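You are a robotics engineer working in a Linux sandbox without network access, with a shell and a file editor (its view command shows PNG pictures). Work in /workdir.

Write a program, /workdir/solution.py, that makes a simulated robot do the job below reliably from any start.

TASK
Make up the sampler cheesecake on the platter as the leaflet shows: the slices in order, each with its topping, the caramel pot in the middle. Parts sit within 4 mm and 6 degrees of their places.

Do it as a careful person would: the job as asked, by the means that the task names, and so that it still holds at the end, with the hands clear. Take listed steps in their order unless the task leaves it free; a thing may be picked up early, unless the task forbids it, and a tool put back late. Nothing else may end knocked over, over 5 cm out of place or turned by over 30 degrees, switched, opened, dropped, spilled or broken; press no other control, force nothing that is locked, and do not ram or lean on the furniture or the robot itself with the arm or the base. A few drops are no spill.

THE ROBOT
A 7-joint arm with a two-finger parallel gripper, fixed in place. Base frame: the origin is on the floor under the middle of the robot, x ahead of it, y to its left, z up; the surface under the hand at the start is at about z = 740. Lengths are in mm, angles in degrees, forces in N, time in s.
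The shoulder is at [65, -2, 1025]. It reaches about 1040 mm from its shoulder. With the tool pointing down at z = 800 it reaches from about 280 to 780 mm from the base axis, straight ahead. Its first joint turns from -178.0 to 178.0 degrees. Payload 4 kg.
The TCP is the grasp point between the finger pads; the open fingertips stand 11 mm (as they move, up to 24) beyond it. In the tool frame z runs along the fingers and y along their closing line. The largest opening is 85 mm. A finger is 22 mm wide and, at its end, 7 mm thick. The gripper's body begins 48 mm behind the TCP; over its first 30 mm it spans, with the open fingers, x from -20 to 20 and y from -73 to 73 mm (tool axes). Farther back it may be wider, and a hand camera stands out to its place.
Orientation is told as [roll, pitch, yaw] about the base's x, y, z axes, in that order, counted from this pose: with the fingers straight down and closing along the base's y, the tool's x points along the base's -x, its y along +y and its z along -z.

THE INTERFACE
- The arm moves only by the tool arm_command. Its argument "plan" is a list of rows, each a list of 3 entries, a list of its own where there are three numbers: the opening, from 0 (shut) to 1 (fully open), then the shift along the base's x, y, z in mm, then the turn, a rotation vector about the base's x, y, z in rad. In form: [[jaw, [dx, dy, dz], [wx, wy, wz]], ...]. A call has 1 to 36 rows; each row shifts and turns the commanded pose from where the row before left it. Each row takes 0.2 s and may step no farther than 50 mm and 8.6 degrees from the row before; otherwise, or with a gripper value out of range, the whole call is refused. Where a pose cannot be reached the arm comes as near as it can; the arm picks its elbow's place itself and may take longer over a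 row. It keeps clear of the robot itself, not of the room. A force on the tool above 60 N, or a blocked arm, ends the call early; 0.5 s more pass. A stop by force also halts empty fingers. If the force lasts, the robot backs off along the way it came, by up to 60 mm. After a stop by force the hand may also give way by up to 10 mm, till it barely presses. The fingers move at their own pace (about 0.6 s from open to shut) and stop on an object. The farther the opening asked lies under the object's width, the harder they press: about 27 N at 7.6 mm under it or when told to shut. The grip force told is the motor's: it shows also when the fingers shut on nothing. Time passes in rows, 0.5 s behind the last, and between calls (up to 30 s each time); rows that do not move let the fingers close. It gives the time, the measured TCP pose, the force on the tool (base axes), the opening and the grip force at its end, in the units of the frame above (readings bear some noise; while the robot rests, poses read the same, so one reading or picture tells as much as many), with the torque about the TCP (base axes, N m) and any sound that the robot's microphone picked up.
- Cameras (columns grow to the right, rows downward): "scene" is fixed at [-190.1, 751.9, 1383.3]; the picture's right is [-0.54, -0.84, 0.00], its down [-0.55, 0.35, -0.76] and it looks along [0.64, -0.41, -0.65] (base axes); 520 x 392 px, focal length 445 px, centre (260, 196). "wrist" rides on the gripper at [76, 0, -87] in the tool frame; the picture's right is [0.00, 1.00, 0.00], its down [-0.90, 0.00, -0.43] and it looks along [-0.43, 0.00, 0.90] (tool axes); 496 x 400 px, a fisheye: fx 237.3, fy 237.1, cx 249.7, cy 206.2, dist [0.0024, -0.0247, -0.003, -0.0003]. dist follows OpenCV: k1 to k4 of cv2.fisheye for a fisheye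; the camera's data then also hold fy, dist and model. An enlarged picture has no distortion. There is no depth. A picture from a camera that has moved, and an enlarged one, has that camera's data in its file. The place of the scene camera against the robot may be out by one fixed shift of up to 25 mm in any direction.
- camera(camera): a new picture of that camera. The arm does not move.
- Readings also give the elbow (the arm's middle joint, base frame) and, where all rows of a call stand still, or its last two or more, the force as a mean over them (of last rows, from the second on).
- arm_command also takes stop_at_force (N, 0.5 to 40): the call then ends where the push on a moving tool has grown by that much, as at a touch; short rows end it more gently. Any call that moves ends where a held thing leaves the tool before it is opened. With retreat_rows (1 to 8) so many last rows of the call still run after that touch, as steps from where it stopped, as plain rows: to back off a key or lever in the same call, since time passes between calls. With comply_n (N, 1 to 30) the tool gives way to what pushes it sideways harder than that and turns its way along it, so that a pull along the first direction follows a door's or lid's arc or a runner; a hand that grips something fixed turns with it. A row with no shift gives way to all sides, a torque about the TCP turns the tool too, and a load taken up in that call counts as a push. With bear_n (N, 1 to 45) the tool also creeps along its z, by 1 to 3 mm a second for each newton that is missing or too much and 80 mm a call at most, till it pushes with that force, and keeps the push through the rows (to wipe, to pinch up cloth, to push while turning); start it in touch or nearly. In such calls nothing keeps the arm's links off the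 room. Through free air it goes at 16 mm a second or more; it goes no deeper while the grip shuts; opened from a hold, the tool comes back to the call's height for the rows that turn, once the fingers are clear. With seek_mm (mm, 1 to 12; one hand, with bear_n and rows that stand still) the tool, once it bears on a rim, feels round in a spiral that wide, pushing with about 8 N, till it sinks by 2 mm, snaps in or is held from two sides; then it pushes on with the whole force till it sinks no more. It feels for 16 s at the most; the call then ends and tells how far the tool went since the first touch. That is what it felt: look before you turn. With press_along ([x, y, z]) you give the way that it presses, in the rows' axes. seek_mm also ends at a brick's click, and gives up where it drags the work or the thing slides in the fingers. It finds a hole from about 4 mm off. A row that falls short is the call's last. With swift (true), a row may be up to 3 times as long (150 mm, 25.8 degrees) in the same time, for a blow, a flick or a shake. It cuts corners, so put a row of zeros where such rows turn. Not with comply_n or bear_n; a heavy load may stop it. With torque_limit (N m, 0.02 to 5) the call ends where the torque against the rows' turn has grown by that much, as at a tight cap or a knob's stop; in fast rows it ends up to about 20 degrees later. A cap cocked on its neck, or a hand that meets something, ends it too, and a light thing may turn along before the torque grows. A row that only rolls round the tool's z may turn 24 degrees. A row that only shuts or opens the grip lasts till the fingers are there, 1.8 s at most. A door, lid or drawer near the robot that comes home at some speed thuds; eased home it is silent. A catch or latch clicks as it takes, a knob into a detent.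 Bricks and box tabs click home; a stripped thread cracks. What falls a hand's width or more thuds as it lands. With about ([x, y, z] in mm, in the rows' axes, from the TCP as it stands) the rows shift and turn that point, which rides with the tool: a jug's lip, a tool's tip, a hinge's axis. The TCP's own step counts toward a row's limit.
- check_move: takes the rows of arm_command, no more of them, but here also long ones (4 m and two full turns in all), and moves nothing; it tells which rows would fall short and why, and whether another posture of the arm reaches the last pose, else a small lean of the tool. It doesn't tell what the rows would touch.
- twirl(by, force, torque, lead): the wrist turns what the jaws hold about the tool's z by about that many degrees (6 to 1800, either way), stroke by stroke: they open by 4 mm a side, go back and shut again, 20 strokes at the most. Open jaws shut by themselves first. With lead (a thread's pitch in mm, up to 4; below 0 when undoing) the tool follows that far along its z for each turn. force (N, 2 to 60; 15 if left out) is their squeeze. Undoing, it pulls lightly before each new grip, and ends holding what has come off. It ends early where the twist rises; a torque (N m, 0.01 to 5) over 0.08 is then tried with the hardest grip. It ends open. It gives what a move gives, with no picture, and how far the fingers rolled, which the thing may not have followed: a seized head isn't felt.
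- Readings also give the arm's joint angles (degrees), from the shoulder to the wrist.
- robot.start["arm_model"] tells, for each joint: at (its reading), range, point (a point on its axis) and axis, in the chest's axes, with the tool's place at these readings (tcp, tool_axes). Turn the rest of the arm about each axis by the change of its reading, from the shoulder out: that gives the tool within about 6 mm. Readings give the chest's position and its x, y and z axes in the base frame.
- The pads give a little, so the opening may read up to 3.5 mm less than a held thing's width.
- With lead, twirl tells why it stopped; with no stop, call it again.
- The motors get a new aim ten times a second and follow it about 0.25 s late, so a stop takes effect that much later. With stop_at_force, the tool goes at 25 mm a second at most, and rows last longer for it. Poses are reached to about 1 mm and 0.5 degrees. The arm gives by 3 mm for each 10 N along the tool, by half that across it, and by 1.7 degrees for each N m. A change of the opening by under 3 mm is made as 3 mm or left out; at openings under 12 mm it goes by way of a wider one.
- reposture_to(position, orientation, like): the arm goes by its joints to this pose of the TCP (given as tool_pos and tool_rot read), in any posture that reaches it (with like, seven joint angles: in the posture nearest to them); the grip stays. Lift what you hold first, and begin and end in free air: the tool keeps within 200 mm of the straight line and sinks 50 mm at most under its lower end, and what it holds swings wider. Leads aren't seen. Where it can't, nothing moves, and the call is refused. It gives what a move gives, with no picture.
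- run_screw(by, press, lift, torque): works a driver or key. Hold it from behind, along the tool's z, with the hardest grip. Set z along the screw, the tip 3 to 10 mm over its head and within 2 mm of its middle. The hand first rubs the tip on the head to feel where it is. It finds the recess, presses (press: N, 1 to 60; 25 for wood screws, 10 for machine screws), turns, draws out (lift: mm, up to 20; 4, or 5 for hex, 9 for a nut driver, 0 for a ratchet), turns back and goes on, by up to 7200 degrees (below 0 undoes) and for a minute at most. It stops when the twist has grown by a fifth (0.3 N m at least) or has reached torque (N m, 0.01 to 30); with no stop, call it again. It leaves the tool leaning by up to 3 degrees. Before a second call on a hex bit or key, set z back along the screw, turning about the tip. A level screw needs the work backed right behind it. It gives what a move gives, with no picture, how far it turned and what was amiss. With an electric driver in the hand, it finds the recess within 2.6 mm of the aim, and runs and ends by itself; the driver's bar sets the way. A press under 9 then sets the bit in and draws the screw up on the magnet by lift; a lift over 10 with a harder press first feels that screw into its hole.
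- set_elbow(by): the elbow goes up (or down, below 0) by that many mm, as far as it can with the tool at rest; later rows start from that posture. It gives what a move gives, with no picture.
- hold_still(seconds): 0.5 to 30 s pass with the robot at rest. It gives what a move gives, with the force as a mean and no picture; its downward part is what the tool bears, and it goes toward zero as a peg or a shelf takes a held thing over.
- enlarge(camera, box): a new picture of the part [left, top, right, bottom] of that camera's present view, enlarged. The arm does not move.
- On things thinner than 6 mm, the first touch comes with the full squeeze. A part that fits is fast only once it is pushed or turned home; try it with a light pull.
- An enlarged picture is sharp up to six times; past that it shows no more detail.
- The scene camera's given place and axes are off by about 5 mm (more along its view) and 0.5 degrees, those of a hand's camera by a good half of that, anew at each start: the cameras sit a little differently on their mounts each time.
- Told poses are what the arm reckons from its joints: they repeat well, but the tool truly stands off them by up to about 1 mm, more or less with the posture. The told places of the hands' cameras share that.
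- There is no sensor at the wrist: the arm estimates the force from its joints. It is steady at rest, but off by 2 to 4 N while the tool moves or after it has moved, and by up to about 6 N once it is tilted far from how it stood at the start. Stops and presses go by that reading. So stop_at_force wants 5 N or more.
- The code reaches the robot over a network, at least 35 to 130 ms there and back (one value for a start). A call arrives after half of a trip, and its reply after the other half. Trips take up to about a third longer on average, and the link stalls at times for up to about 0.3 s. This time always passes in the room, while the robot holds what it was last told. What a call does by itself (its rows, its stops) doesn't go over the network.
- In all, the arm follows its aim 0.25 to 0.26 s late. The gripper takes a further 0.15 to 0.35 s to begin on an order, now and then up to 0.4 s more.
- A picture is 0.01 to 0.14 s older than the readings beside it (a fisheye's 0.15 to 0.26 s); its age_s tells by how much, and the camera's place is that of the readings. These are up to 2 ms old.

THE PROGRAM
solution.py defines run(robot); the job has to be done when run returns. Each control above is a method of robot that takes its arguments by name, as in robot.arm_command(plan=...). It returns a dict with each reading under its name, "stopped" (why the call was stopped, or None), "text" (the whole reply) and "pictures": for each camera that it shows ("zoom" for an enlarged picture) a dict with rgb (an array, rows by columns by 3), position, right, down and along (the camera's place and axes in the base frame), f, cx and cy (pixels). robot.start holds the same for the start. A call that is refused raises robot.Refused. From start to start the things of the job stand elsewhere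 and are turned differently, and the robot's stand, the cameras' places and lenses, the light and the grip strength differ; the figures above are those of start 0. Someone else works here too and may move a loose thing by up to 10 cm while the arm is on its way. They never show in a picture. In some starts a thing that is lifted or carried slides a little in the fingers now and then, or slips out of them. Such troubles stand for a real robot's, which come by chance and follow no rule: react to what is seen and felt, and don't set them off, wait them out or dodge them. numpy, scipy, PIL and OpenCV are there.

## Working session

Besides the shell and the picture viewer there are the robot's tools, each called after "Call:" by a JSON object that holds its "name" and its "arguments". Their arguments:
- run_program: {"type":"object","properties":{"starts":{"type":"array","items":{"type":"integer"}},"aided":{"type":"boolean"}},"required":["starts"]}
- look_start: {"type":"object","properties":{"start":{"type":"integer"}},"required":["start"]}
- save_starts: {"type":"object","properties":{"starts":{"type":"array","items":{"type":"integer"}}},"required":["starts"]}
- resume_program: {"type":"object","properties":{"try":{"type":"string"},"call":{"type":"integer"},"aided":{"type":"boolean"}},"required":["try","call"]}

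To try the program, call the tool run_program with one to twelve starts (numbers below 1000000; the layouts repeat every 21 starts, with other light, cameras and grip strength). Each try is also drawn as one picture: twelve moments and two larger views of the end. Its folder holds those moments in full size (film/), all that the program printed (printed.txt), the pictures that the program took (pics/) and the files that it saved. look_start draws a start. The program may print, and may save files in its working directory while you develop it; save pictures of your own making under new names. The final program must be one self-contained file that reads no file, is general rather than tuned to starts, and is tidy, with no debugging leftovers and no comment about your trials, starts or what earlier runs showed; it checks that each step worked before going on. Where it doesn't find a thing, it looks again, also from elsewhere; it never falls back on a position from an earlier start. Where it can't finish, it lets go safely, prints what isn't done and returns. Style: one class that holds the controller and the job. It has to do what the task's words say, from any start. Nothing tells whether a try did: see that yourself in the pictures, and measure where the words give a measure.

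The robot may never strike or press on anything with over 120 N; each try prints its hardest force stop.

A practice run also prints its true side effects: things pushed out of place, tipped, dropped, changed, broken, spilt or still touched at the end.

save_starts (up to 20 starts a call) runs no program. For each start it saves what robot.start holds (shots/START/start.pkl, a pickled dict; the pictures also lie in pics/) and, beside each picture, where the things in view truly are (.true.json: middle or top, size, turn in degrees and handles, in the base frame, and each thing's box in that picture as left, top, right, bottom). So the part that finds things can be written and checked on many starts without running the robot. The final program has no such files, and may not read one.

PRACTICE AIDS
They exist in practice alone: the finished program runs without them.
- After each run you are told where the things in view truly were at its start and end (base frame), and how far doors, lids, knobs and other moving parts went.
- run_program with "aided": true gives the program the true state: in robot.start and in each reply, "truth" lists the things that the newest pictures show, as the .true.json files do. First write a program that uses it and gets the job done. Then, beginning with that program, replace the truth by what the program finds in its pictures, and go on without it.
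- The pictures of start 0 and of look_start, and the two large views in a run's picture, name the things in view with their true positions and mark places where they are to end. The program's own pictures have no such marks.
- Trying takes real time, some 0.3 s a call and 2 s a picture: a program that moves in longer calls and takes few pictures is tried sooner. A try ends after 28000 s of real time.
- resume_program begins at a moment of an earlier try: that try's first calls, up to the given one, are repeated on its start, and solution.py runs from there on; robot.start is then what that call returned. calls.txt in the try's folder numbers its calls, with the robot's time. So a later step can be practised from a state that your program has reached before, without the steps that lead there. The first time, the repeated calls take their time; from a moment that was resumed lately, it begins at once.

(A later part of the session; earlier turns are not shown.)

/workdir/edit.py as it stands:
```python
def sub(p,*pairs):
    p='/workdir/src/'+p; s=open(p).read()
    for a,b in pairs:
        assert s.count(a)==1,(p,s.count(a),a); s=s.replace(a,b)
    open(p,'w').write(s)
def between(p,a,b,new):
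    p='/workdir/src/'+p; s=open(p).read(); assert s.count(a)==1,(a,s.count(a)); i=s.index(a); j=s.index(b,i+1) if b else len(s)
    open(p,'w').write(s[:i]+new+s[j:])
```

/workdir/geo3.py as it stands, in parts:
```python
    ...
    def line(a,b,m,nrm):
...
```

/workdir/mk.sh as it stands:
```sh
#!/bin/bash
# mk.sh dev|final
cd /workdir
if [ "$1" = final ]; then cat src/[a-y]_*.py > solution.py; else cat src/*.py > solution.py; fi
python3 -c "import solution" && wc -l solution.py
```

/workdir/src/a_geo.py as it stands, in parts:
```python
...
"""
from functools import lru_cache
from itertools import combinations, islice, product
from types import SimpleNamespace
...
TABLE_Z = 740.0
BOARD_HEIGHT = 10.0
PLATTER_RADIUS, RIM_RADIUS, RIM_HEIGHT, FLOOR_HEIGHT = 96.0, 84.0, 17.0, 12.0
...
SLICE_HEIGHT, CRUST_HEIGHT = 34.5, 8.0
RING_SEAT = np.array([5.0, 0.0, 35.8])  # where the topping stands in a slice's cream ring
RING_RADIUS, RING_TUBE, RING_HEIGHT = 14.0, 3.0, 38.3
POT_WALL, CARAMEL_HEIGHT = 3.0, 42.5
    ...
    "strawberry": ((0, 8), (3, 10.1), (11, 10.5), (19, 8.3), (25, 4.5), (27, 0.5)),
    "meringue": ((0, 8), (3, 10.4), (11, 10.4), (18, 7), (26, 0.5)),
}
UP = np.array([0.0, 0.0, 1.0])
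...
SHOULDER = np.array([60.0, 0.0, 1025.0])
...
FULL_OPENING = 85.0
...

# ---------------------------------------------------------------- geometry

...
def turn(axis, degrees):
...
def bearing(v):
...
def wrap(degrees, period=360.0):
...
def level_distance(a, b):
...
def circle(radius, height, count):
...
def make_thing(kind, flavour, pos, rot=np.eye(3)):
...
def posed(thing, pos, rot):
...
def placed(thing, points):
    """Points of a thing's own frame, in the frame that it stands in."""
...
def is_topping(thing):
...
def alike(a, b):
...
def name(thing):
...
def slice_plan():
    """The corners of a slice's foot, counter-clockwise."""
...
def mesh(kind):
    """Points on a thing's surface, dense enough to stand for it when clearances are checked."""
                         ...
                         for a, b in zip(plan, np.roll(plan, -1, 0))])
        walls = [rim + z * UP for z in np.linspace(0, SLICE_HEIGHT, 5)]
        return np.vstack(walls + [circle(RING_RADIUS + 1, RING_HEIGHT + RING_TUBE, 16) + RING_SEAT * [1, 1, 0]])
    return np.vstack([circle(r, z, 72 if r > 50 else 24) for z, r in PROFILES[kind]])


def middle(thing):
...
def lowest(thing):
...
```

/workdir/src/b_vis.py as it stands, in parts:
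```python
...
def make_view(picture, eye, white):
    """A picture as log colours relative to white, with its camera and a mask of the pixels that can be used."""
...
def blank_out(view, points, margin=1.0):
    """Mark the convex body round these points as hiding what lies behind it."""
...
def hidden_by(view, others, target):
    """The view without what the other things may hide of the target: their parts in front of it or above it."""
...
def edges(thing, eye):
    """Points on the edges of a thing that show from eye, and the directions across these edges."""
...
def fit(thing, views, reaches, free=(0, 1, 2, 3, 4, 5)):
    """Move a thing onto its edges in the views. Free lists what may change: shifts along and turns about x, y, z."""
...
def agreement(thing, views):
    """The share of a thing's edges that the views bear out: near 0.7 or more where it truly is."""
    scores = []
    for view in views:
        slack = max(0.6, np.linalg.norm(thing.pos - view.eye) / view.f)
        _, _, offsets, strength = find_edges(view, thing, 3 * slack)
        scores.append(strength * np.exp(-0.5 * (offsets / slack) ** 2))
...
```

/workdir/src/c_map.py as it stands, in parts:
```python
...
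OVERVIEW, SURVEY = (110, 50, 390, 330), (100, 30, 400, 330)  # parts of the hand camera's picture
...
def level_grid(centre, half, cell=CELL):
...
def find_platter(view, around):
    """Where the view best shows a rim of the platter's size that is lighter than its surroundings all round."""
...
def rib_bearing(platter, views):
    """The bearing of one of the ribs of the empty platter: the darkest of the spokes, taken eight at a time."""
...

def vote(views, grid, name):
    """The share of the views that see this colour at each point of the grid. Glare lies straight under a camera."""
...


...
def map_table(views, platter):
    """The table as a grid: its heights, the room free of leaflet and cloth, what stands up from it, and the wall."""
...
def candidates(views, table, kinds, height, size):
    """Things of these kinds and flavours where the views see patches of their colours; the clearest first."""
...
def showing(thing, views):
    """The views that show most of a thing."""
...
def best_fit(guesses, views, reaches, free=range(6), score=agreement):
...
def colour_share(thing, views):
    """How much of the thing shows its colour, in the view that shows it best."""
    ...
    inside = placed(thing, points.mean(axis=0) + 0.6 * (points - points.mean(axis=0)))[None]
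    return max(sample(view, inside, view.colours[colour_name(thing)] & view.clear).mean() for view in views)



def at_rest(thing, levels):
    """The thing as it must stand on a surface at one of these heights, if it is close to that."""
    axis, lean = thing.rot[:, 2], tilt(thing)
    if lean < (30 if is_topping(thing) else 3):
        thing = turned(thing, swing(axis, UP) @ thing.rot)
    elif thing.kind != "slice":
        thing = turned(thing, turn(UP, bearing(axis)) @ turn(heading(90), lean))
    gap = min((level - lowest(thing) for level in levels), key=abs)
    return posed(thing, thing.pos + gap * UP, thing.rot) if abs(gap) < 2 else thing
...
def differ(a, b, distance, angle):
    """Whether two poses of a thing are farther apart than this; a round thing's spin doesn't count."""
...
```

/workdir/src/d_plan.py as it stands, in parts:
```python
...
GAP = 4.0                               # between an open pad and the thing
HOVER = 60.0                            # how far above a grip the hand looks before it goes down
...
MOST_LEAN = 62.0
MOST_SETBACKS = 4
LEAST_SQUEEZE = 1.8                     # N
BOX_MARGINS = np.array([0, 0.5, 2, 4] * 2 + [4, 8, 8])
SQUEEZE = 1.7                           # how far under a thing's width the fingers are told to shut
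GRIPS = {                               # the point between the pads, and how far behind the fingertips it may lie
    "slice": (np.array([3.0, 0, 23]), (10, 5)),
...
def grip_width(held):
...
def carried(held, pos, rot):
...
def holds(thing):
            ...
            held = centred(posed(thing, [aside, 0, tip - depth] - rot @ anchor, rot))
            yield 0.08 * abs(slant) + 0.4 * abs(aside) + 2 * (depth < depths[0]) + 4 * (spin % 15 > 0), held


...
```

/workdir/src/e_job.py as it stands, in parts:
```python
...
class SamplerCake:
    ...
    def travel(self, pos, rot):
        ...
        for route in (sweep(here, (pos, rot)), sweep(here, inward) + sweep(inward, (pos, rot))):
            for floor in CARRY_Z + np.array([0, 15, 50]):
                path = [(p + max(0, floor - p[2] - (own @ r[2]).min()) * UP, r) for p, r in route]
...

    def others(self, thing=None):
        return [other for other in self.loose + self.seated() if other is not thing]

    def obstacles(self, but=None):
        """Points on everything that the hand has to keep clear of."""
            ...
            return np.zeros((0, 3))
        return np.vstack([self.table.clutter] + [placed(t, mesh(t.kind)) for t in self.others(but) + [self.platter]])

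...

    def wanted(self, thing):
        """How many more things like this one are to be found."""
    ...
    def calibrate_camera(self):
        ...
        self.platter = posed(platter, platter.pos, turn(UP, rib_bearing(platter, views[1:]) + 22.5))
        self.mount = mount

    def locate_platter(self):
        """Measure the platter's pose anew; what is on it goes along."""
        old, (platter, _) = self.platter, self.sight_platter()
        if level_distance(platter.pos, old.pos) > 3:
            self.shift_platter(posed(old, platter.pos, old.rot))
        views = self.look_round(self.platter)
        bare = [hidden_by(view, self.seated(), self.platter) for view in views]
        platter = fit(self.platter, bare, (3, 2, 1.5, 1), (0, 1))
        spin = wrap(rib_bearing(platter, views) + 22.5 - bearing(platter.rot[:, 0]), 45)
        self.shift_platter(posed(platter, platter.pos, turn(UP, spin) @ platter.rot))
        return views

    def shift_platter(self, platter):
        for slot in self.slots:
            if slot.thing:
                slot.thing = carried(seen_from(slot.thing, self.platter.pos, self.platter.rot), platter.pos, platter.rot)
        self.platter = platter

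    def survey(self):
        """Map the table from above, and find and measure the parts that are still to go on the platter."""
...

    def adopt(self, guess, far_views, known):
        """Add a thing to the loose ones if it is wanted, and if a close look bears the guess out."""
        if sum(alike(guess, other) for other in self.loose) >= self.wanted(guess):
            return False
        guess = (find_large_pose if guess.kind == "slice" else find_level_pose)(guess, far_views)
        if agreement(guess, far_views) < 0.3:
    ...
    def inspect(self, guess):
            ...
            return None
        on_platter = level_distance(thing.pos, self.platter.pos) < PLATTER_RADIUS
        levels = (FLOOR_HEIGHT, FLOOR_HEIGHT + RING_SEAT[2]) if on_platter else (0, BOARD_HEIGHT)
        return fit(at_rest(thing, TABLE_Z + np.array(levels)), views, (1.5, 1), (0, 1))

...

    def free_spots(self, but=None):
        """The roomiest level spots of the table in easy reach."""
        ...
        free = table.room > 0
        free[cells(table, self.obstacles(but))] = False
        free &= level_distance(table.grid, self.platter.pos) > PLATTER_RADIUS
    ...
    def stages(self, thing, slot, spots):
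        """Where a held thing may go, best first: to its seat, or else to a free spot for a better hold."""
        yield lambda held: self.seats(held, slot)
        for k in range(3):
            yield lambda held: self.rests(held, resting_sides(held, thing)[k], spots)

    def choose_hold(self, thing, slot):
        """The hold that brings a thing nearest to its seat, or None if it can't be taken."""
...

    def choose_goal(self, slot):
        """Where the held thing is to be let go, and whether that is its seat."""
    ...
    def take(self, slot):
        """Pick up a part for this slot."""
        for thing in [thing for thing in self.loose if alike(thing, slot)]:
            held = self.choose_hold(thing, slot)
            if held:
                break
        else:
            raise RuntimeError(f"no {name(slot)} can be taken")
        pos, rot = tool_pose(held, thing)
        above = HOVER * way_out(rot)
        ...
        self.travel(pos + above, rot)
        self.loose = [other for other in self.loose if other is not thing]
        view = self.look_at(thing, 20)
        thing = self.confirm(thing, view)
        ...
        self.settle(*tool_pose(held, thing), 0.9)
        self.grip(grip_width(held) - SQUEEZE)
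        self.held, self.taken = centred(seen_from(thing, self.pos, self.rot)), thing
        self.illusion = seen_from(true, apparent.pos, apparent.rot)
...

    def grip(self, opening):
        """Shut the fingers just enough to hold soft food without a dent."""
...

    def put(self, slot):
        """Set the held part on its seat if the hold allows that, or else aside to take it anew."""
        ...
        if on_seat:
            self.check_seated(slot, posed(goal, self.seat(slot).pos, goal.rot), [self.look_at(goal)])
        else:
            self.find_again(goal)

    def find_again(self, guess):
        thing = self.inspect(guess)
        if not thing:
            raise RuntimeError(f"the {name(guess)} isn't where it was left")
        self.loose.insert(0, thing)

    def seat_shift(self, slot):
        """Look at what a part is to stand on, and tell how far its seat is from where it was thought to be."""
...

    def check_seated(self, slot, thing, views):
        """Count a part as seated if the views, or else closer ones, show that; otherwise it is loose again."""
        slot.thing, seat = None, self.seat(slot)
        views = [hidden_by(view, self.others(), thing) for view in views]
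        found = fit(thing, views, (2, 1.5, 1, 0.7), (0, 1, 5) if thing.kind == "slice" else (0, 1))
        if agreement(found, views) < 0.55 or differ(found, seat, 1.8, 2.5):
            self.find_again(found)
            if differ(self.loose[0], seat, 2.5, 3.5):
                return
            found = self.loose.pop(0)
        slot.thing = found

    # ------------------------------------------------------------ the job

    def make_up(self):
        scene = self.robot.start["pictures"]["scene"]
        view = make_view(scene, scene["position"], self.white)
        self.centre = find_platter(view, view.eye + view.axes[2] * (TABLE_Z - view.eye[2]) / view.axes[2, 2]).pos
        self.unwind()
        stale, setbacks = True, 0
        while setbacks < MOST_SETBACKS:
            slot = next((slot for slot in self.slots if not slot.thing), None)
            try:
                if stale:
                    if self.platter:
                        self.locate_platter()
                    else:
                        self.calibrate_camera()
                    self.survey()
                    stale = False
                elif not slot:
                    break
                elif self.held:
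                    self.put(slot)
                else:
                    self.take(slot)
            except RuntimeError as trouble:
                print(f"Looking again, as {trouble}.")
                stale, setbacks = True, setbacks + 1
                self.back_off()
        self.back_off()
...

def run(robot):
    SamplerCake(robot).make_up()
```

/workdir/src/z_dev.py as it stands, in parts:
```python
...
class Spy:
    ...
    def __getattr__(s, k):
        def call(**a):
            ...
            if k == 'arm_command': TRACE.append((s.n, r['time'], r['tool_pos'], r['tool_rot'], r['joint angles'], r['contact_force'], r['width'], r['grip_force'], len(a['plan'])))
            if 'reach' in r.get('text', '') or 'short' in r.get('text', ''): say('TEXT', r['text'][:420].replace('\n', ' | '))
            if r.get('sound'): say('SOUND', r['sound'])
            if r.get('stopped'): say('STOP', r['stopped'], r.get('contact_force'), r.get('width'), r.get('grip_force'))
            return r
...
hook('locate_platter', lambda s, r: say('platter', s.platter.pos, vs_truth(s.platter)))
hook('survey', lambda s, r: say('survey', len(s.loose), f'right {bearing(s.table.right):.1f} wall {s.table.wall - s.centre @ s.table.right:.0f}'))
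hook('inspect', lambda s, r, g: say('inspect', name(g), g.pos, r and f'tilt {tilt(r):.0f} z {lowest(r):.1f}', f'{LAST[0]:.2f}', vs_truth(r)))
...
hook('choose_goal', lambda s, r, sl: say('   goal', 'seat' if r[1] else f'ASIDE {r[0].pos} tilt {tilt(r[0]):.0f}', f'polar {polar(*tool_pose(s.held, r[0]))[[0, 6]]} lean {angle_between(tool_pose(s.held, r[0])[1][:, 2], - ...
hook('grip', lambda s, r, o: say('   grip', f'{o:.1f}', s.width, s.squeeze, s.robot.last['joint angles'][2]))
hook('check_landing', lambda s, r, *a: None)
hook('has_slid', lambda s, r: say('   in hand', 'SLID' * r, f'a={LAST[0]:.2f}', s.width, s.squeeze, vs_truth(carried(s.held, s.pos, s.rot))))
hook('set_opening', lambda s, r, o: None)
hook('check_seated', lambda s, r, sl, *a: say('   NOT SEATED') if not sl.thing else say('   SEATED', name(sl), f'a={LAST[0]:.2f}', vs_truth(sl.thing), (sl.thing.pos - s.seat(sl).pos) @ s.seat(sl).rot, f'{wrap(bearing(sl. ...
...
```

View /workdir/v/a.png

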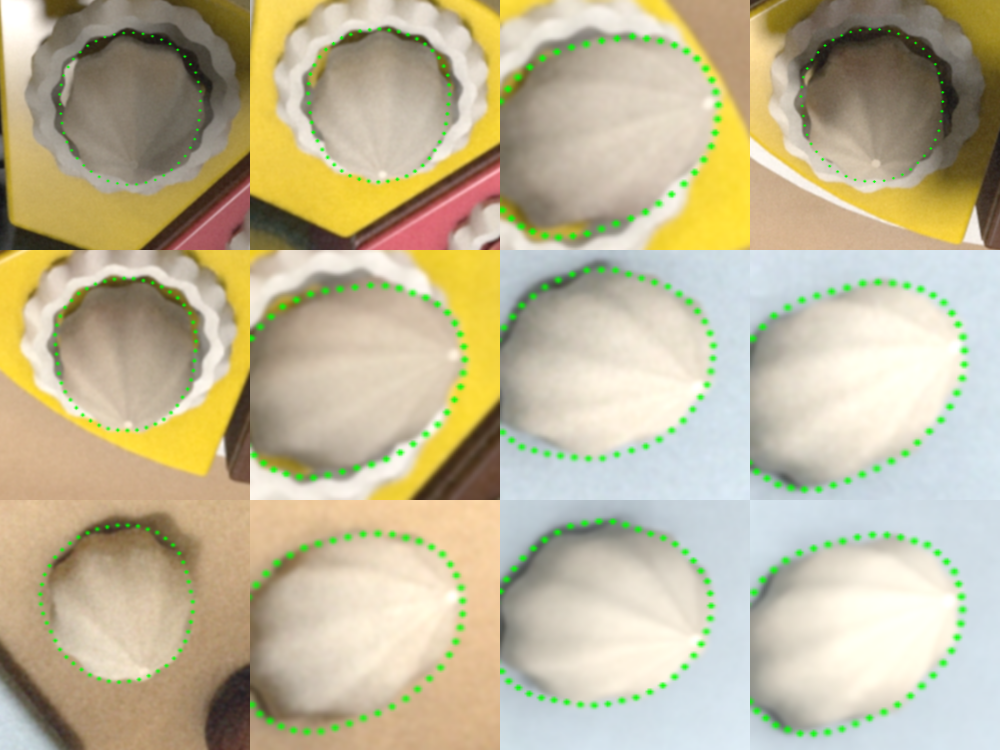

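```bash
cd /workdir && cp -r src src_bak1 && python3 - <<'E'
from edit import *
sub('a_geo.py',
 ('"meringue": ((0, 8), (3, 10.4), (11, 10.4), (18, 7), (26, 0.5)),','"meringue": ((0, 9), (3, 10.5), (11, 10.4), (15, 9), (19, 6), (26, 0.5)),'),
 ('''        walls = [rim + z * UP for z in np.linspace(0, SLICE_HEIGHT, 5)]
        return np.vstack(walls + [circle(RING_RADIUS + 1, RING_HEIGHT + RING_TUBE, 16) + RING_SEAT * [1, 1, 0]])
''','''        walls = [rim + z * UP for z in np.linspace(0, SLICE_HEIGHT, 5)]
        ring = circle(RING_RADIUS + 1, RING_HEIGHT + RING_TUBE, 16) + RING_SEAT * [1, 1, 0]
        return np.vstack([*walls, ring, 0.8 * rim[::2] + SLICE_HEIGHT * UP])
'''))
sub('b_vis.py',
 ('''    scores = []
    for view in views:
        slack = max(0.6, np.linalg.norm(thing.pos - view.eye) / view.f)
''','''    scores, roughness = [], 1.1 if thing.kind == "meringue" else 0.6
    for view in views:
        slack = max(roughness, np.linalg.norm(thing.pos - view.eye) / view.f)
'''))
sub('c_map.py',
 ('''def vote(views, grid, name):''','''def cake_spin(platter, slices, views):
    """By how much the slices on the platter stand turned about its centre: first by colour, then by their edges."""
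    def spun(thing, spin):
        return posed(thing, platter.pos + turn(UP, spin) @ (thing.pos - platter.pos), turn(UP, spin) @ thing.rot)

    def share(thing):
        return vote(views, placed(thing, 0.9 * slice_plan() + SLICE_HEIGHT * UP)[None], thing.flavour).mean()

    spins = np.arange(-90, 90)
    spin = spins[ndimage.gaussian_filter1d([sum(share(spun(t, s)) for t in slices) for s in spins], 2).argmax()]
    slices, rests = [spun(thing, spin) for thing in slices], []
    for thing in slices:
        others = [other for other in slices if other is not thing]
        found = fit(thing, [hidden_by(view, others, thing) for view in views], (3, 2, 1.5, 1), (0, 1, 5))
        rests.append(wrap(bearing(found.pos - platter.pos) - bearing(thing.pos - platter.pos)))
    return spin + np.median(rests)


def vote(views, grid, name):'''),
 ('''.mean() for view in views)



def at_rest''','''.mean() for view in views)


def find_stray(wanted, centre, views):
    """Where a topping like the wanted one most likely lies on top of the cake."""
    spots = level_grid(centre, RIM_RADIUS, 8.0).reshape(-1, 3) + (centre[2] + FLOOR_HEIGHT + RING_SEAT[2]) * UP
    guesses = [make_thing(wanted.kind, wanted.flavour, spot) for spot in spots]
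    guesses = [g for g in guesses if level_distance(g.pos, centre) < RIM_RADIUS and colour_share(g, views) > 0.3]
    return best_fit(guesses, views, (5, 4, 3, 2), (0, 1, 2)) if guesses else None


def at_rest'''))
sub('d_plan.py',
 ('''MOST_SETBACKS = 4
LEAST_SQUEEZE = 1.8                     # N
''','''MOST_ROUNDS = 16                        # how often the table is looked over anew before the job is given up
LEAST_SQUEEZE, MOST_SQUEEZE = 2.0, 6.0  # N; more would dent soft food
'''),
 ('''SQUEEZE = 1.7                           # how far under a thing's width the fingers are told to shut
''',''),
 ('4 * (spin % 15 > 0)','12 * (spin % 15 > 0)'))
between('e_job.py','    def locate_platter','    def shift_platter','''    def locate_platter(self):
        """Measure the platter's pose anew, with what is on it, and give the views that this took."""
        old, (platter, _) = self.platter, self.sight_platter()
        if level_distance(platter.pos, old.pos) > 3:
            self.shift_platter(posed(old, platter.pos, old.rot))
        views = self.look_round(self.platter)
        bare = [hidden_by(view, self.seated(), self.platter) for view in views]
        self.shift_platter(fit(self.platter, bare, (3, 2, 1.5, 1), (0, 1)))
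        if level_distance(self.platter.pos, old.pos) > 1:
            platter, slices = self.platter, [thing for thing in self.seated() if thing.kind == "slice"]
            spin = cake_spin(platter, slices, views) if slices else \\
                wrap(rib_bearing(platter, views) + 22.5 - bearing(platter.rot[:, 0]), 45)
            self.shift_platter(posed(platter, platter.pos, turn(UP, spin) @ platter.rot))
        return views

''')
between('e_job.py','    def survey','    def adopt','''    def survey(self, aside):
        """Map the table from above, and find and measure the parts that are still to go on the platter."""
        frame, out = turn(UP, bearing(self.centre - SHOULDER)), level_distance(self.centre, SHOULDER)
        stations = [(max(out - 210, 310), left) for left in (-310, -155, 0, 155, 310)]
        stations += [(out + 10, left) for left in (300, 100, -100, -300)]
        views = []
        for ahead, left in stations:
            self.travel(*camera_pose(SHOULDER + frame @ [ahead, left + aside, 125], 25))
            views.append(self.picture(SURVEY))
        self.table = map_table(views, self.platter)
        if not self.seated():
            spin = 45 * np.round((bearing(self.table.right) - bearing(self.platter.rot[:, 0])) / 45)
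            self.platter.rot = turn(UP, spin) @ self.platter.rot
        known, self.loose = self.loose, []
        for small, height, size in ((False, 35, 24), (True, 16, 8)):
            for view, thing in product(views, [self.platter] if small else self.seated()):
                blank_out(view, placed(thing, mesh(thing.kind)), 3)
            kinds = {(slot.kind, slot.flavour) for slot in self.slots if is_topping(slot) == small and self.missing(slot)}
            for guess in candidates(views, self.table, sorted(kinds), height, size):
                if self.missing(guess) and self.adopt(guess, showing(guess, views) or views, known):
                    for view in views:
                        blank_out(view, placed(self.loose[-1], mesh(guess.kind)), 3)

    def search_cake(self, views):
        """Look on top of the cake for the toppings that aren't on the table."""
        for slot in self.open_slots():
            if is_topping(slot) and self.missing(slot):
                for view, thing in product(views, filter(is_topping, self.others())):
                    blank_out(view, placed(thing, mesh(thing.kind)))
                guess = find_stray(slot, self.platter.pos, views)
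                thing = guess and self.inspect(guess)
                if thing:
                    self.loose.append(thing)

''')
sub('e_job.py',
 ('''        """Add a thing to the loose ones if it is wanted, and if a close look bears the guess out."""
        if sum(alike(guess, other) for other in self.loose) >= self.wanted(guess):
            return False
''','''        """Add a thing to the loose ones if it is known to be there, or if a close look bears the guess out."""
'''),
 ('''        on_platter = level_distance(thing.pos, self.platter.pos) < PLATTER_RADIUS
        levels = (FLOOR_HEIGHT, FLOOR_HEIGHT + RING_SEAT[2]) if on_platter else (0, BOARD_HEIGHT)
''','''        on_platter = level_distance(thing.pos, self.platter.pos) < PLATTER_RADIUS
        levels = FLOOR_HEIGHT + np.array([0, RING_SEAT[2], CARAMEL_HEIGHT]) if on_platter else (0, BOARD_HEIGHT)
'''),
 ('for floor in CARRY_Z + np.array([0, 15, 50]):','for floor in CARRY_Z + np.array([0, 15, 50, 230]):'),
 ('''    def others(self, thing=None):''','''    def open_slots(self):
        return [slot for slot in self.slots if not slot.thing]

    def others(self, thing=None):'''),
 ('''        yield lambda held: self.seats(held, slot)
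''','''        yield lambda held: self.seats(held, slot) if alike(thing, slot) else []
'''),
 ('''        self.grip(grip_width(held) - SQUEEZE)
''','''        self.grip(held)
'''))
between('e_job.py','    def wanted','    # ------','''    def missing(self, thing):
        """Whether a part like this one is still to be found."""
        at_hand = self.loose + ([self.held] if self.held else [])
        return sum(alike(slot, thing) for slot in self.open_slots()) > sum(alike(other, thing) for other in at_hand)

''')
between('e_job.py','    def choose_hold','    def choose_goal','''    def options(self, thing, cloud):
        """The holds in which the hand can take a thing, with their costs, the best first."""
        options = [(penalty + self.cost(held, thing, cloud), held) for penalty, held in holds(thing)]
        return sorted((option for option in options if option[0] < np.inf), key=lambda option: option[0])

    def choose_hold(self, thing, slot):
        """The hold that brings a thing nearest to its seat, or None if it can't be taken."""
        cloud = self.obstacles(thing)
        options = self.options(thing, cloud)
        for goals in self.stages(thing, slot, self.free_spots(thing)):
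            plans = ((cost + self.best_goal(held, goals(held), cloud)[0], held) for cost, held in options)
            plans = list(islice((plan for plan in plans if plan[0] < np.inf), 10))
            if plans:
                return min(plans, key=lambda plan: plan[0])[1]
        return None

    def in_the_way(self, thing):
        """The neighbours of a thing without which it could be taken."""
        for other in sorted(self.others(thing), key=lambda other: level_distance(middle(other), middle(thing)))[:4]:
            if self.options(thing, self.obstacles(thing, other)):
                yield other

    def choose_part(self, slot):
        """A part for this slot, or else one that keeps the hand from such a part; and the hold for it."""
        parts = [thing for thing in self.loose if alike(thing, slot)]
        for thing in chain(parts, *map(self.in_the_way, parts)):
            held = self.choose_hold(thing, slot)
            if held:
                return thing, held
        raise RuntimeError(f"no {name(slot)} {'can be taken' if parts else 'is to be seen'}")

''')
sub('e_job.py',
 ('''    def others(self, thing=None):
        return [other for other in self.loose + self.seated() if other is not thing]

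    def obstacles(self, but=None):''','''    def others(self, *but):
        return [other for other in self.loose + self.seated() if not any(other is thing for thing in but)]

    def forget(self, thing):
        self.loose = [other for other in self.loose if other is not thing]
        for slot in self.slots:
            if slot.thing is thing:
                slot.thing = None

    def obstacles(self, *but):'''),
 ('self.others(but) + [self.platter]','self.others(*but) + [self.platter]'),
 ('def free_spots(self, but=None):','def free_spots(self, *but):'),
 ('self.obstacles(but))] = False','self.obstacles(*but))] = False'),
 ('''        for thing in [thing for thing in self.loose if alike(thing, slot)]:
            held = self.choose_hold(thing, slot)
            if held:
                break
        else:
            raise RuntimeError(f"no {name(slot)} can be taken")
''','''        thing, held = self.choose_part(slot)
'''),
 ('''        self.loose = [other for other in self.loose if other is not thing]
        view = self.look_at(thing, 20)''','''        self.forget(thing)
        view = self.look_at(thing, 20)'''))
sub('a_geo.py',('import combinations,','import chain, combinations,'))
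between('e_job.py','    def grip(','    def put(','''    def grip(self, held):
        """Shut the fingers firmly on the pot, but on soft food only so far that they hold it without a dent."""
        soft = held.kind != "pot"
        opening = grip_width(held) - (1.1 if soft else 3.5)
        for _ in range(9):
            self.set_opening(opening)
            if soft and (self.squeeze > MOST_SQUEEZE or self.width > opening + 2.5):
                opening += 0.5
            elif self.squeeze < LEAST_SQUEEZE:
                opening -= 0.35 if self.squeeze > 0.5 else 0.6
            else:
                return
            self.set_opening(max(opening, grip_width(held)) + GAP)
        raise RuntimeError(f"the fingers get no hold on the {name(held)}")

''')
between('e_job.py','    def find_again','    def seat_shift','''    def find_again(self, guess):
        thing = self.inspect(guess)
        if not thing:
            raise RuntimeError(f"the {name(guess)} isn't where it was left")
        self.loose.insert(0, thing)

''')
between('e_job.py','    def check_seated',None,'''    def check_seated(self, slot, thing, views):
        """Count a part as seated if the views, or else closer ones, show that; otherwise it is loose again."""
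        slot.thing, seat = None, self.seat(slot)
        views = [hidden_by(view, self.others(), thing) for view in views]
        found = fit(thing, views, (2, 1.5, 1, 0.7), (0, 1, 5) if thing.kind == "slice" else (0, 1))
        if agreement(found, views) < 0.5 or differ(found, seat, 2, 3):
            found = self.inspect(found)
        if found and differ(found, seat, 2.8, 4):
            self.loose.insert(0, found)
        else:
            slot.thing = found

    # ------------------------------------------------------------ the job

    def back_off(self, height):
        """Rise the way that the hand came; with no part known to be in them, the fingers open first."""
        if self.held and self.squeeze < LEAST_SQUEEZE / 2:
            self.held = None
        if not self.held and self.squeeze > LEAST_SQUEEZE / 2:
            self.set_opening(min(self.width + 2 * GAP, FULL_OPENING))
        way = way_out(self.rot)
        self.follow([(self.pos + max(0, height - self.pos[2]) * way, self.rot)], 20)

    def take_stock(self, count):
        """Look the platter and the table over; each time from other places than the time before."""
        self.back_off(870)
        if not self.platter:
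            self.calibrate_camera()
            return self.survey(0)
        views = self.locate_platter()
        for slot in self.slots:
            if slot.thing and (not is_topping(slot) or self.slice_under(slot)):
                self.check_seated(slot, slot.thing, views)
        if self.open_slots():
            self.survey(SURVEY_SHIFTS[count % len(SURVEY_SHIFTS)])
            if any(slot.kind == "pot" and slot.thing for slot in self.slots):
                self.search_cake(views)

    def fill(self, slot):
        for _ in range(6):
            if not self.held:
                self.take(slot)
            self.put(slot)
            if slot.thing:
                return
        raise RuntimeError(f"the {name(slot)} won't sit in its place")

    def let_go(self):
        """Lower what is held on a free spot till it touches, and open the fingers."""
        spot = self.free_spots()[0]
        below = self.pos[2] - lowest(carried(self.held, self.pos, self.rot))
        rot = turn(UP, bearing(spot - SHOULDER) - bearing(self.pos - SHOULDER)) @ self.rot
        self.travel(spot + (below + HOVER) * UP, rot)
        with suppress(RuntimeError):
            self.follow([(spot + (below + 0.5) * UP, rot)], stop_at_force=6)
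        self.set_opening(grip_width(self.held) + 2 * GAP)
        self.held = None

    def make_up(self):
        troubles = RuntimeError, self.robot.Refused
        scene = self.robot.start["pictures"]["scene"]
        view = make_view(scene, scene["position"], self.white)
        self.centre = find_platter(view, view.eye + view.axes[2] * (TABLE_Z - view.eye[2]) / view.axes[2, 2]).pos
        for count in range(MOST_ROUNDS):
            try:
                if not self.platter:
                    self.unwind()
                self.take_stock(count)
                if not self.open_slots():
                    break
                while self.open_slots():
                    self.fill(self.open_slots()[0])
            except troubles as trouble:
                print(f"Looking again, as {trouble}.")
        with suppress(*troubles):
            if self.held:
                self.let_go()
            self.back_off(950)
        undone = ", ".join(map(name, self.open_slots()))
        print(f"Not in place: {undone}." if undone else "The cheesecake is made up.")


def run(robot):
    SamplerCake(robot).make_up()
''')
sub('e_job.py',
 ('''            self.check_seated(slot, posed(goal, self.seat(slot).pos, goal.rot), [self.look_at(goal)])
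''','''            self.check_seated(slot, posed(goal, self.seat(slot).pos, goal.rot), [self.look_at(goal)])
'''))
sub('a_geo.py',('from functools import','from contextlib import suppress\nfrom functools import'))
sub('c_map.py',('TINTS =','SURVEY_SHIFTS = (0, 60, -60, 30, -30)    # sideways, so that each new look at the table is from elsewhere\nTINTS ='))
sub('z_dev.py',
 ("            if 'reach' in r.get('text', '') or 'short' in r.get('text', ''): say('TEXT', r['text'][:420].replace('\\n', ' | '))\n",
  "            if 'reach' in r.get('text', '') and len(a.get('plan', [])) > 2: say('TEXT', r['text'][r['text'].index('reach') - 30:][:160].replace('\\n', ' | '))\n"),
 ("hook('survey', lambda s, r: say('survey', len(s.loose),","hook('search_cake', lambda s, r, v: say('searched cake', len(s.loose)))\nhook('survey', lambda s, r, a: say('survey', len(s.loose),"),
 ("hook('grip', lambda s, r, o: say('   grip', f'{o:.1f}', s.width, s.squeeze, s.robot.last['joint angles'][2]))","hook('grip', lambda s, r, o: say('   grip', f'{grip_width(o):.1f}', GRIPLOG[-9:]) or GRIPLOG.clear())"),
 ("hook('set_opening', lambda s, r, o: None)","GRIPLOG = []\nhook('set_opening', lambda s, r, o: GRIPLOG.append(f'{o:.1f}:{s.width}/{s.squeeze}') if not s.held and traceback.extract_stack()[-3].name == 'grip' and traceback.extract_stack()[-3].line.endswith('(opening)') else None)\nMOST_ROUNDS = 7"),
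 ("def run(robot):","_print = print\ndef print(*a): say('PRINT', *a); _print(*a)\ndef run(robot):"))
E
./mk.sh dev && grep -n "def put" -A28 src/e_job.py
```

```text
1433 solution.py
473:    def put(self, slot):
474-        """Set the held part on its seat if the hold allows that, or else aside to take it anew."""
475-        for _ in range(4):
476-            goal, on_seat = self.choose_goal(slot)
477-            pos, rot = tool_pose(self.held, goal)
478-            self.travel(pos + HOVER * way_out(rot), rot)
479-            if not self.has_slid():
480-                break
481-        if on_seat:
482-            goal.pos += self.seat_shift(slot)
483-        pos, rot = tool_pose(self.held, goal)
484-        way = way_out(rot)
485-        self.follow([(pos + HOVER * way, rot), (pos + 6 * way, rot)], stop_at_force=8)
486-        self.settle(pos + 6 * way, rot, 0.55)
487-        self.follow([(pos, rot)], stop_at_force=8)
488-        self.set_opening(grip_width(self.held) + 2 * GAP)
489-        self.held = None
490-        self.follow([(self.pos + HOVER * way, self.rot)], 20)
491-        if on_seat:
492-            self.check_seated(slot, posed(goal, self.seat(slot).pos, goal.rot), [self.look_at(goal)])
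493-        else:
494-            self.find_again(goal)
495-
496-    def find_again(self, guess):
497-        thing = self.inspect(guess)
498-        if not thing:
499-            raise RuntimeError(f"the {name(guess)} isn't where it was left")
500-        self.loose.insert(0, thing)
501-
```

```bash
cd /workdir && python3 - <<'E'
from edit import *
sub('e_job.py',
 ('def survey(self, aside):','def survey(self, aside, known):'),
 ('''        known, self.loose = self.loose, []
        for small''','''        for small'''),
 ('[self.platter] if small else self.seated()):','[self.platter] if small else self.others()):'),
 ('''        self.back_off(870)
        if not self.platter:
            self.calibrate_camera()
            return self.survey(0)
        views = self.locate_platter()
''','''        self.back_off(870)
        known, self.loose = self.loose, []
        views = self.locate_platter() if self.platter else self.calibrate_camera()
'''),
 ('len(SURVEY_SHIFTS)])','len(SURVEY_SHIFTS)], known)'),
 ('''        self.mount = mount

''','''        self.mount = mount
        return views

'''))
sub('z_dev.py',("lambda s, r, a: say('survey'","lambda s, r, *a: say('survey'"))
E
./mk.sh dev && cat > ev.py <<'E'
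"""ev.py run [pattern]: short digest of a run's events"""
import sys,glob,re
for d in sorted(sum((glob.glob(f'runs/{a}*') for a in sys.argv[1].split(',')),[])):
    try: E=open(d+'/events.txt').read().splitlines()
    except OSError: print(d,'no events'); continue
    print('==',d,open(d+'/printed.txt').read().splitlines()[-1][:100])
    pat=sys.argv[2] if len(sys.argv)>2 else 'PRINT|SLID|ASIDE|NOT SEATED|STOP|SOUND|TEXT|searched'
    for e in E:
        if re.search(pat,e): print(e[:int(sys.argv[3]) if len(sys.argv)>3 else 170])
E
```

```text
1431 solution.py
```

Call:
{"name": "run_program", "arguments": {"starts": [0,1,3,7,13,16], "aided": true}}

```text
start 0: the program ran to its end; ended at 1031 s after 600 calls; force stops 0; side effects: none; picture: runs/022_start0/film.png
truly, at the start (base frame, mm): ribbed platter middle [464.0, 384.0, 748.0], turned -41.0 degrees; strawberry cheesecake slice middle [302.0, 449.0, 771.0], turned -116.0 degrees; lemon cheesecake slice middle [112.0, 502.0, 771.0], turned -170.0 degrees; chocolate cheesecake slice middle [324.0, 719.0, 771.0], turned 163.0 degrees; blackberry cheesecake slice middle [169.0, 613.0, 761.0], turned 102.0 degrees; strawberry cheesecake slice middle [285.0, 611.0, 771.0], turned 135.0 degrees; lemon cheesecake slice middle [413.0, 607.0, 771.0], turned 135.0 degrees; chocolate cheesecake slice middle [157.0, 414.0, 767.0], turned 125.0 degrees; blackberry cheesecake slice middle [214.0, 536.0, 771.0], turned -77.0 degrees; meringue middle [735.0, 299.0, 763.0], turned -55.0 degrees; truffle middle [428.0, 238.0, 750.0], turned -153.0 degrees; strawberry middle [716.0, 125.0, 753.0], turned -39.0 degrees; truffle middle [598.0, 303.0, 761.0], turned -102.0 degrees; blackberry middle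 [649.0, 338.0, 761.0], turned 79.0 degrees; caramel pot middle [704.0, 242.0, 775.0], turned 55.0 degrees; slice board middle [286.0, 548.0, 745.0], turned -45.0 degrees
truly, at the end (base frame, mm): ribbed platter middle [464.0, 384.0, 748.0], turned -41.0 degrees; strawberry cheesecake slice middle [423.0, 419.0, 773.0], turned 140.0 degrees; lemon cheesecake slice middle [409.0, 379.0, 773.0], turned -176.0 degrees; chocolate cheesecake slice middle [429.0, 342.0, 773.0], turned -131.0 degrees; blackberry cheesecake slice middle [460.0, 439.0, 773.0], turned 95.0 degrees; strawberry cheesecake slice middle [505.0, 348.0, 773.0], turned -41.0 degrees; lemon cheesecake slice middle [519.0, 388.0, 773.0], turned 5.0 degrees; chocolate cheesecake slice middle [500.0, 426.0, 773.0], turned 49.0 degrees; blackberry cheesecake slice middle [468.0, 329.0, 773.0], turned -86.0 degrees; strawberry middle [509.0, 345.0, 801.0], turned -133.0 degrees; meringue middle [524.0, 388.0, 801.0], turned -21.0 degrees; truffle middle [426.0, 339.0, 799.0], turned 85.0 degrees; blackberry middle [460.0, 444.0, 799.0], turned 144.0 degrees; strawberry middle [421.0, 423.0, 801.0], turned -11.0 degrees; meringue middle [404.0, 379.0, 801.0], turned 42.0 degrees; truffle middle [503.0, 430.0, 799.0], turned -96.0 degrees
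Looking again, as the strawberry slice isn't where it was.
Looking again, as something stands beside the blackberry slice.
Looking again, as something stands beside the blackberry.
The cheesecake is made up.
seated 17 pictures 213 real 869s cpu 103s

start 1: the program ran to its end; ended at 1065 s after 609 calls; force stops 0; side effects: none; picture: runs/022_start1/film.png
truly, at the start (base frame, mm): ribbed platter middle [509.0, 364.0, 748.0], turned -50.0 degrees; strawberry cheesecake slice middle [418.0, 509.0, 771.0], turned 9.0 degrees; lemon cheesecake slice middle [170.0, 461.0, 771.0], turned 16.0 degrees; chocolate cheesecake slice middle [374.0, 665.0, 771.0], turned -160.0 degrees; blackberry cheesecake slice middle [248.0, 635.0, 761.0], turned 13.0 degrees; strawberry cheesecake slice middle [352.0, 572.0, 771.0], turned -155.0 degrees; lemon cheesecake slice middle [457.0, 586.0, 771.0], turned 137.0 degrees; chocolate cheesecake slice middle [253.0, 372.0, 771.0], turned -88.0 degrees; blackberry cheesecake slice middle [269.0, 523.0, 771.0], turned 137.0 degrees; strawberry middle [774.0, 245.0, 763.0], turned -22.0 degrees; meringue middle [605.0, 199.0, 763.0], turned -118.0 degrees; truffle middle [549.0, 87.0, 761.0], turned 89.0 degrees; blackberry middle [567.0, -17.0, 750.0], turned 133.0 degrees; strawberry middle [749.0, 107.0, 753.0], turned -165.0 degrees; meringue middle [476.0, 169.0, 753.0], turned 81.0 degrees; truffle middle [699.0, 148.0, 761.0], turned -177.0 degrees
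truly, at the end (base frame, mm): ribbed platter middle [509.0, 364.0, 748.0], turned -50.0 degrees; strawberry cheesecake slice middle [473.0, 405.0, 773.0], turned 130.0 degrees; lemon cheesecake slice middle [454.0, 369.0, 773.0], turned 175.0 degrees; chocolate cheesecake slice middle [551.0, 399.0, 773.0], turned 40.0 degrees; blackberry cheesecake slice middle [504.0, 309.0, 773.0], turned -95.0 degrees; strawberry cheesecake slice middle [544.0, 322.0, 773.0], turned -50.0 degrees; lemon cheesecake slice middle [563.0, 359.0, 773.0], turned -5.0 degrees; chocolate cheesecake slice middle [467.0, 329.0, 773.0], turned -140.0 degrees; blackberry cheesecake slice middle [513.0, 418.0, 773.0], turned 85.0 degrees; strawberry middle [470.0, 409.0, 801.0], turned 3.0 degrees; meringue middle [605.0, 199.0, 763.0], turned -118.0 degrees; truffle middle [555.0, 402.0, 799.0], turned 124.0 degrees; blackberry middle [567.0, -17.0, 750.0], turned 133.0 degrees; strawberry middle [547.0, 317.0, 801.0], turned -103.0 degrees; meringue middle [476.0, 169.0, 753.0], turned 81.0 degrees; truffle middle [464.0, 326.0, 799.0], turned -145.0 degrees
Looking again, as the strawberry slice isn't where it was.
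Looking again, as something stands beside the blackberry.
Looking again, as something stands beside the blackberry.
Looking again, as something stands beside the blackberry.
Looking again, as something stands beside the blackberry.
Looking again, as something stands beside the blackberry.
Looking again, as something stands beside the blackberry.
Not in place: blackberry, blackberry, meringue, meringue.
seated 13 pictures 235 real 887s cpu 96s

start 3: the program ran to its end; ended at 896 s after 499 calls; force stops 0; side effects: none; picture: runs/022_start3/film.png
truly, at the start (base frame, mm): ribbed platter middle [570.0, -105.0, 748.0], turned -91.0 degrees; strawberry cheesecake slice middle [512.0, 48.0, 771.0], turned -100.0 degrees; lemon cheesecake slice middle [403.0, 196.0, 771.0], turned -127.0 degrees; chocolate cheesecake slice middle [679.0, 175.0, 771.0], turned 87.0 degrees; blackberry cheesecake slice middle [687.0, 267.0, 761.0], turned -122.0 degrees; strawberry cheesecake slice middle [592.0, 179.0, 771.0], turned 87.0 degrees; lemon cheesecake slice middle [574.0, 258.0, 765.0], turned -168.0 degrees; chocolate cheesecake slice middle [379.0, 89.0, 771.0], turned 100.0 degrees; blackberry cheesecake slice middle [509.0, 144.0, 771.0], turned -56.0 degrees; strawberry middle [471.0, -448.0, 753.0], turned -66.0 degrees; meringue middle [479.0, -313.0, 763.0], turned 152.0 degrees; truffle middle [359.0, -371.0, 751.0], turned -10.0 degrees; blackberry middle [341.0, -306.0, 750.0], turned 78.0 degrees; strawberry middle [475.0, -357.0, 763.0], turned 4.0 degrees; meringue middle [392.0, -256.0, 763.0], turned -10.0 degrees; truffle middle [624.0, -268.0, 761.0], turned -97.0 degrees
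truly, at the end (base frame, mm): ribbed platter middle [570.0, -105.0, 748.0], turned -91.0 degrees; strawberry cheesecake slice middle [571.0, -50.0, 773.0], turned 89.0 degrees; lemon cheesecake slice middle [533.0, -66.0, 773.0], turned 135.0 degrees; chocolate cheesecake slice middle [626.0, -105.0, 773.0], turned 0.0 degrees; blackberry cheesecake slice middle [687.0, 267.0, 761.0], turned -122.0 degrees; strawberry cheesecake slice middle [570.0, -160.0, 773.0], turned -91.0 degrees; lemon cheesecake slice middle [610.0, -145.0, 773.0], turned -45.0 degrees; chocolate cheesecake slice middle [516.0, -105.0, 773.0], turned 179.0 degrees; blackberry cheesecake slice middle [509.0, 144.0, 771.0], turned -56.0 degrees; strawberry middle [471.0, -448.0, 753.0], turned -66.0 degrees; meringue middle [479.0, -313.0, 763.0], turned 152.0 degrees; truffle middle [359.0, -371.0, 751.0], turned -19.0 degrees; blackberry middle [341.0, -306.0, 750.0], turned 78.0 degrees; strawberry middle [475.0, -357.0, 763.0], turned 4.0 degrees; meringue middle [392.0, -256.0, 763.0], turned -10.0 degrees; truffle middle [624.0, -268.0, 761.0], turned -97.0 degrees
Looking again, as something stands beside the blackberry slice.
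Looking again, as something stands beside the blackberry slice.
Looking again, as something stands beside the blackberry slice.
Looking again, as something stands beside the blackberry slice.
Looking again, as something stands beside the blackberry slice.
Looking again, as something stands beside the blackberry slice.
Looking again, as something stands beside the blackberry slice.
Not in place: blackberry slice, blackberry slice, caramel pot, truffle, truffle, strawberry, strawberry, blackberry, blackberry, meringue, meringue.
seated 6 pictures 200 real 892s cpu 90s

start 7: the program ran to its end; ended at 786 s after 410 calls; force stops 0; side effects: none; picture: runs/022_start7/film.png
truly, at the start (base frame, mm): ribbed platter middle [476.0, 335.0, 748.0], turned -139.0 degrees; strawberry cheesecake slice middle [460.0, 552.0, 771.0], turned 166.0 degrees; lemon cheesecake slice middle [198.0, 446.0, 771.0], turned 138.0 degrees; chocolate cheesecake slice middle [440.0, 646.0, 769.0], turned 127.0 degrees; blackberry cheesecake slice middle [340.0, 444.0, 771.0], turned -9.0 degrees; strawberry cheesecake slice middle [386.0, 703.0, 767.0], turned -69.0 degrees; lemon cheesecake slice middle [259.0, 640.0, 761.0], turned -33.0 degrees; chocolate cheesecake slice middle [244.0, 353.0, 771.0], turned 4.0 degrees; blackberry cheesecake slice middle [322.0, 576.0, 771.0], turned 170.0 degrees; strawberry middle [760.0, 313.0, 763.0], turned -73.0 degrees; meringue middle [602.0, 188.0, 763.0], turned 83.0 degrees; truffle middle [457.0, 193.0, 750.0], turned 52.0 degrees; blackberry middle [630.0, 40.0, 761.0], turned 169.0 degrees; strawberry middle [766.0, 237.0, 763.0], turned 93.0 degrees; meringue middle [619.0, -16.0, 753.0], turned -132.0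 degrees; truffle middle [662.0, 112.0, 761.0], turned -68.0 degrees
truly, at the end (base frame, mm): ribbed platter middle [476.0, 335.0, 748.0], turned -139.0 degrees; strawberry cheesecake slice middle [512.0, 294.0, 773.0], turned -48.0 degrees; lemon cheesecake slice middle [198.0, 446.0, 771.0], turned 138.0 degrees; chocolate cheesecake slice middle [440.0, 646.0, 769.0], turned 127.0 degrees; blackberry cheesecake slice middle [340.0, 444.0, 771.0], turned -9.0 degrees; strawberry cheesecake slice middle [386.0, 703.0, 767.0], turned -69.0 degrees; lemon cheesecake slice middle [259.0, 640.0, 761.0], turned -33.0 degrees; chocolate cheesecake slice middle [244.0, 353.0, 771.0], turned 4.0 degrees; blackberry cheesecake slice middle [322.0, 576.0, 771.0], turned 170.0 degrees; strawberry middle [760.0, 313.0, 763.0], turned -73.0 degrees; meringue middle [602.0, 188.0, 763.0], turned 83.0 degrees; truffle middle [457.0, 193.0, 750.0], turned 52.0 degrees; blackberry middle [630.0, 40.0, 761.0], turned 169.0 degrees; strawberry middle [766.0, 237.0, 763.0], turned 93.0 degrees; meringue middle [619.0, -16.0, 753.0], turned -132.0 degrees; truffle middle [662.0, 112.0, 761.0], turned -68.0 degrees
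Looking again, as no strawberry slice is to be seen.
Looking again, as no strawberry slice is to be seen.
Looking again, as no strawberry slice is to be seen.
Looking again, as no strawberry slice is to be seen.
Looking again, as no strawberry slice is to be seen.
Looking again, as no strawberry slice is to be seen.
Looking again, as no strawberry slice is to be seen.
Not in place: strawberry slice, lemon slice, lemon slice, chocolate slice, chocolate slice, blackberry slice, blackberry slice, caramel pot, truffle, truffle, strawberry, strawberry, blackberry, blackberry, meringue, meringue.
seated 1 pictures 174 real 656s cpu 175s

start 13: the program ran to its end; ended at 790 s after 434 calls; force stops 0; side effects: none; picture: runs/022_start13/film.png
truly, at the start (base frame, mm): ribbed platter middle [501.0, 424.0, 748.0], turned -42.0 degrees; strawberry cheesecake slice middle [327.0, 514.0, 771.0], turned 135.0 degrees; lemon cheesecake slice middle [183.0, 547.0, 771.0], turned 44.0 degrees; chocolate cheesecake slice middle [347.0, 729.0, 771.0], turned -123.0 degrees; blackberry cheesecake slice middle [389.0, 576.0, 771.0], turned 135.0 degrees; strawberry cheesecake slice middle [297.0, 658.0, 771.0], turned 76.0 degrees; lemon cheesecake slice middle [469.0, 607.0, 771.0], turned -25.0 degrees; chocolate cheesecake slice middle [284.0, 427.0, 771.0], turned -166.0 degrees; blackberry cheesecake slice middle [260.0, 580.0, 771.0], turned 135.0 degrees; meringue middle [705.0, 119.0, 748.0], turned 20.0 degrees; truffle middle [577.0, 101.0, 751.0], turned 144.0 degrees; blackberry middle [695.0, 40.0, 751.0], turned 44.0 degrees; strawberry middle [731.0, 240.0, 763.0], turned -33.0 degrees; meringue middle [470.0, 229.0, 753.0], turned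 48.0 degrees; truffle middle [763.0, 163.0, 751.0], turned -121.0 degrees; blackberry middle [728.0, 124.0, 751.0], turned -42.0 degrees
truly, at the end (base frame, mm): ribbed platter middle [501.0, 424.0, 748.0], turned -42.0 degrees; strawberry cheesecake slice middle [327.0, 514.0, 771.0], turned 135.0 degrees; lemon cheesecake slice middle [183.0, 547.0, 771.0], turned 44.0 degrees; chocolate cheesecake slice middle [347.0, 729.0, 771.0], turned -123.0 degrees; blackberry cheesecake slice middle [389.0, 576.0, 771.0], turned 135.0 degrees; strawberry cheesecake slice middle [297.0, 658.0, 771.0], turned 76.0 degrees; lemon cheesecake slice middle [469.0, 607.0, 771.0], turned -25.0 degrees; chocolate cheesecake slice middle [284.0, 427.0, 771.0], turned -166.0 degrees; blackberry cheesecake slice middle [260.0, 580.0, 771.0], turned 135.0 degrees; meringue middle [470.0, 229.0, 753.0], turned 48.0 degrees; truffle middle [763.0, 163.0, 751.0], turned -121.0 degrees; caramel pot middle [661.0, 358.0, 775.0], turned 39.0 degrees; slice board middle [324.0, 579.0, 745.0], turned -45.0 degrees; cheesecloth middle [461.0, 879.0, 761.0], its own corners [[452.0, 851.0, 742.0], [362.0, 914.0, 765.0], [458.0, 909.0, 806.0], [597.0, 843.0, 741.0]], 23% lying open
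Looking again, as something stands beside the strawberry slice.
Looking again, as something stands beside the strawberry slice.
Looking again, as something stands beside the strawberry slice.
Looking again, as something stands beside the strawberry slice.
Looking again, as something stands beside the strawberry slice.
Looking again, as something stands beside the strawberry slice.
Looking again, as something stands beside the strawberry slice.
Not in place: strawberry slice, strawberry slice, lemon slice, lemon slice, chocolate slice, chocolate slice, blackberry slice, blackberry slice, caramel pot, truffle, truffle, strawberry, strawberry, blackberry, blackberry, meringue, meringue.
seated 0 pictures 185 real 636s cpu 125s

start 16: the program ran to its end; ended at 1993 s after 1126 calls; force stops 0; side effects: none; picture: runs/022_start16/film.png
truly, at the start (base frame, mm): ribbed platter middle [463.0, 322.0, 748.0], turned -45.0 degrees; strawberry cheesecake slice middle [353.0, 419.0, 771.0], turned -168.0 degrees; lemon cheesecake slice middle [145.0, 407.0, 771.0], turned 66.0 degrees; chocolate cheesecake slice middle [333.0, 642.0, 771.0], turned 28.0 degrees; blackberry cheesecake slice middle [165.0, 547.0, 761.0], turned -44.0 degrees; strawberry cheesecake slice middle [263.0, 562.0, 771.0], turned -66.0 degrees; lemon cheesecake slice middle [386.0, 527.0, 771.0], turned 69.0 degrees; chocolate cheesecake slice middle [195.0, 334.0, 771.0], turned 105.0 degrees; blackberry cheesecake slice middle [223.0, 479.0, 771.0], turned 135.0 degrees; strawberry middle [689.0, 28.0, 750.0], turned -14.0 degrees; truffle middle [457.0, 102.0, 761.0], turned -93.0 degrees; blackberry middle [540.0, -11.0, 751.0], turned 176.0 degrees; meringue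 middle [463.0, 160.0, 750.0], turned -135.0 degrees; truffle middle [648.0, 279.0, 761.0], turned -157.0 degrees; blackberry middle [682.0, -17.0, 751.0], turned -96.0 degrees; caramel pot middle [709.0, 110.0, 775.0], turned -140.0 degrees
truly, at the end (base frame, mm): ribbed platter middle [463.0, 322.0, 748.0], turned -45.0 degrees; strawberry cheesecake slice middle [424.0, 361.0, 773.0], turned 135.0 degrees; lemon cheesecake slice middle [409.0, 322.0, 773.0], turned 180.0 degrees; chocolate cheesecake slice middle [425.0, 283.0, 773.0], turned -135.0 degrees; blackberry cheesecake slice middle [464.0, 268.0, 773.0], turned -90.0 degrees; strawberry cheesecake slice middle [502.0, 283.0, 773.0], turned -45.0 degrees; lemon cheesecake slice middle [518.0, 322.0, 773.0], turned 0.0 degrees; chocolate cheesecake slice middle [503.0, 360.0, 773.0], turned 45.0 degrees; blackberry cheesecake slice middle [463.0, 376.0, 773.0], turned 90.0 degrees; strawberry middle [324.0, 511.0, 760.0], turned 91.0 degrees; meringue middle [607.0, 161.0, 763.0], turned -10.0 degrees; truffle middle [422.0, 280.0, 799.0], turned -69.0 degrees; blackberry middle [540.0, -11.0, 751.0], turned 176.0 degrees; strawberry middle [505.0, 279.0, 801.0], turned -71.0 degrees; meringue middle [463.0, 160.0, 750.0], turned -135.0 degrees; truffle middle [506.0, 364.0, 799.0], turned -157.0 degrees
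Looking again, as something stands beside the strawberry slice.
Looking again, as something stands beside the strawberry slice.
Looking again, as the strawberry slice is out of the fingers.
Looking again, as the strawberry won't sit in its place.
Looking again, as the strawberry won't sit in its place.
Looking again, as the strawberry won't sit in its place.
Looking again, as the strawberry won't sit in its place.
Not in place: strawberry, blackberry, blackberry, meringue, meringue.
seated 12 pictures 394 real 1661s cpu 301s
```

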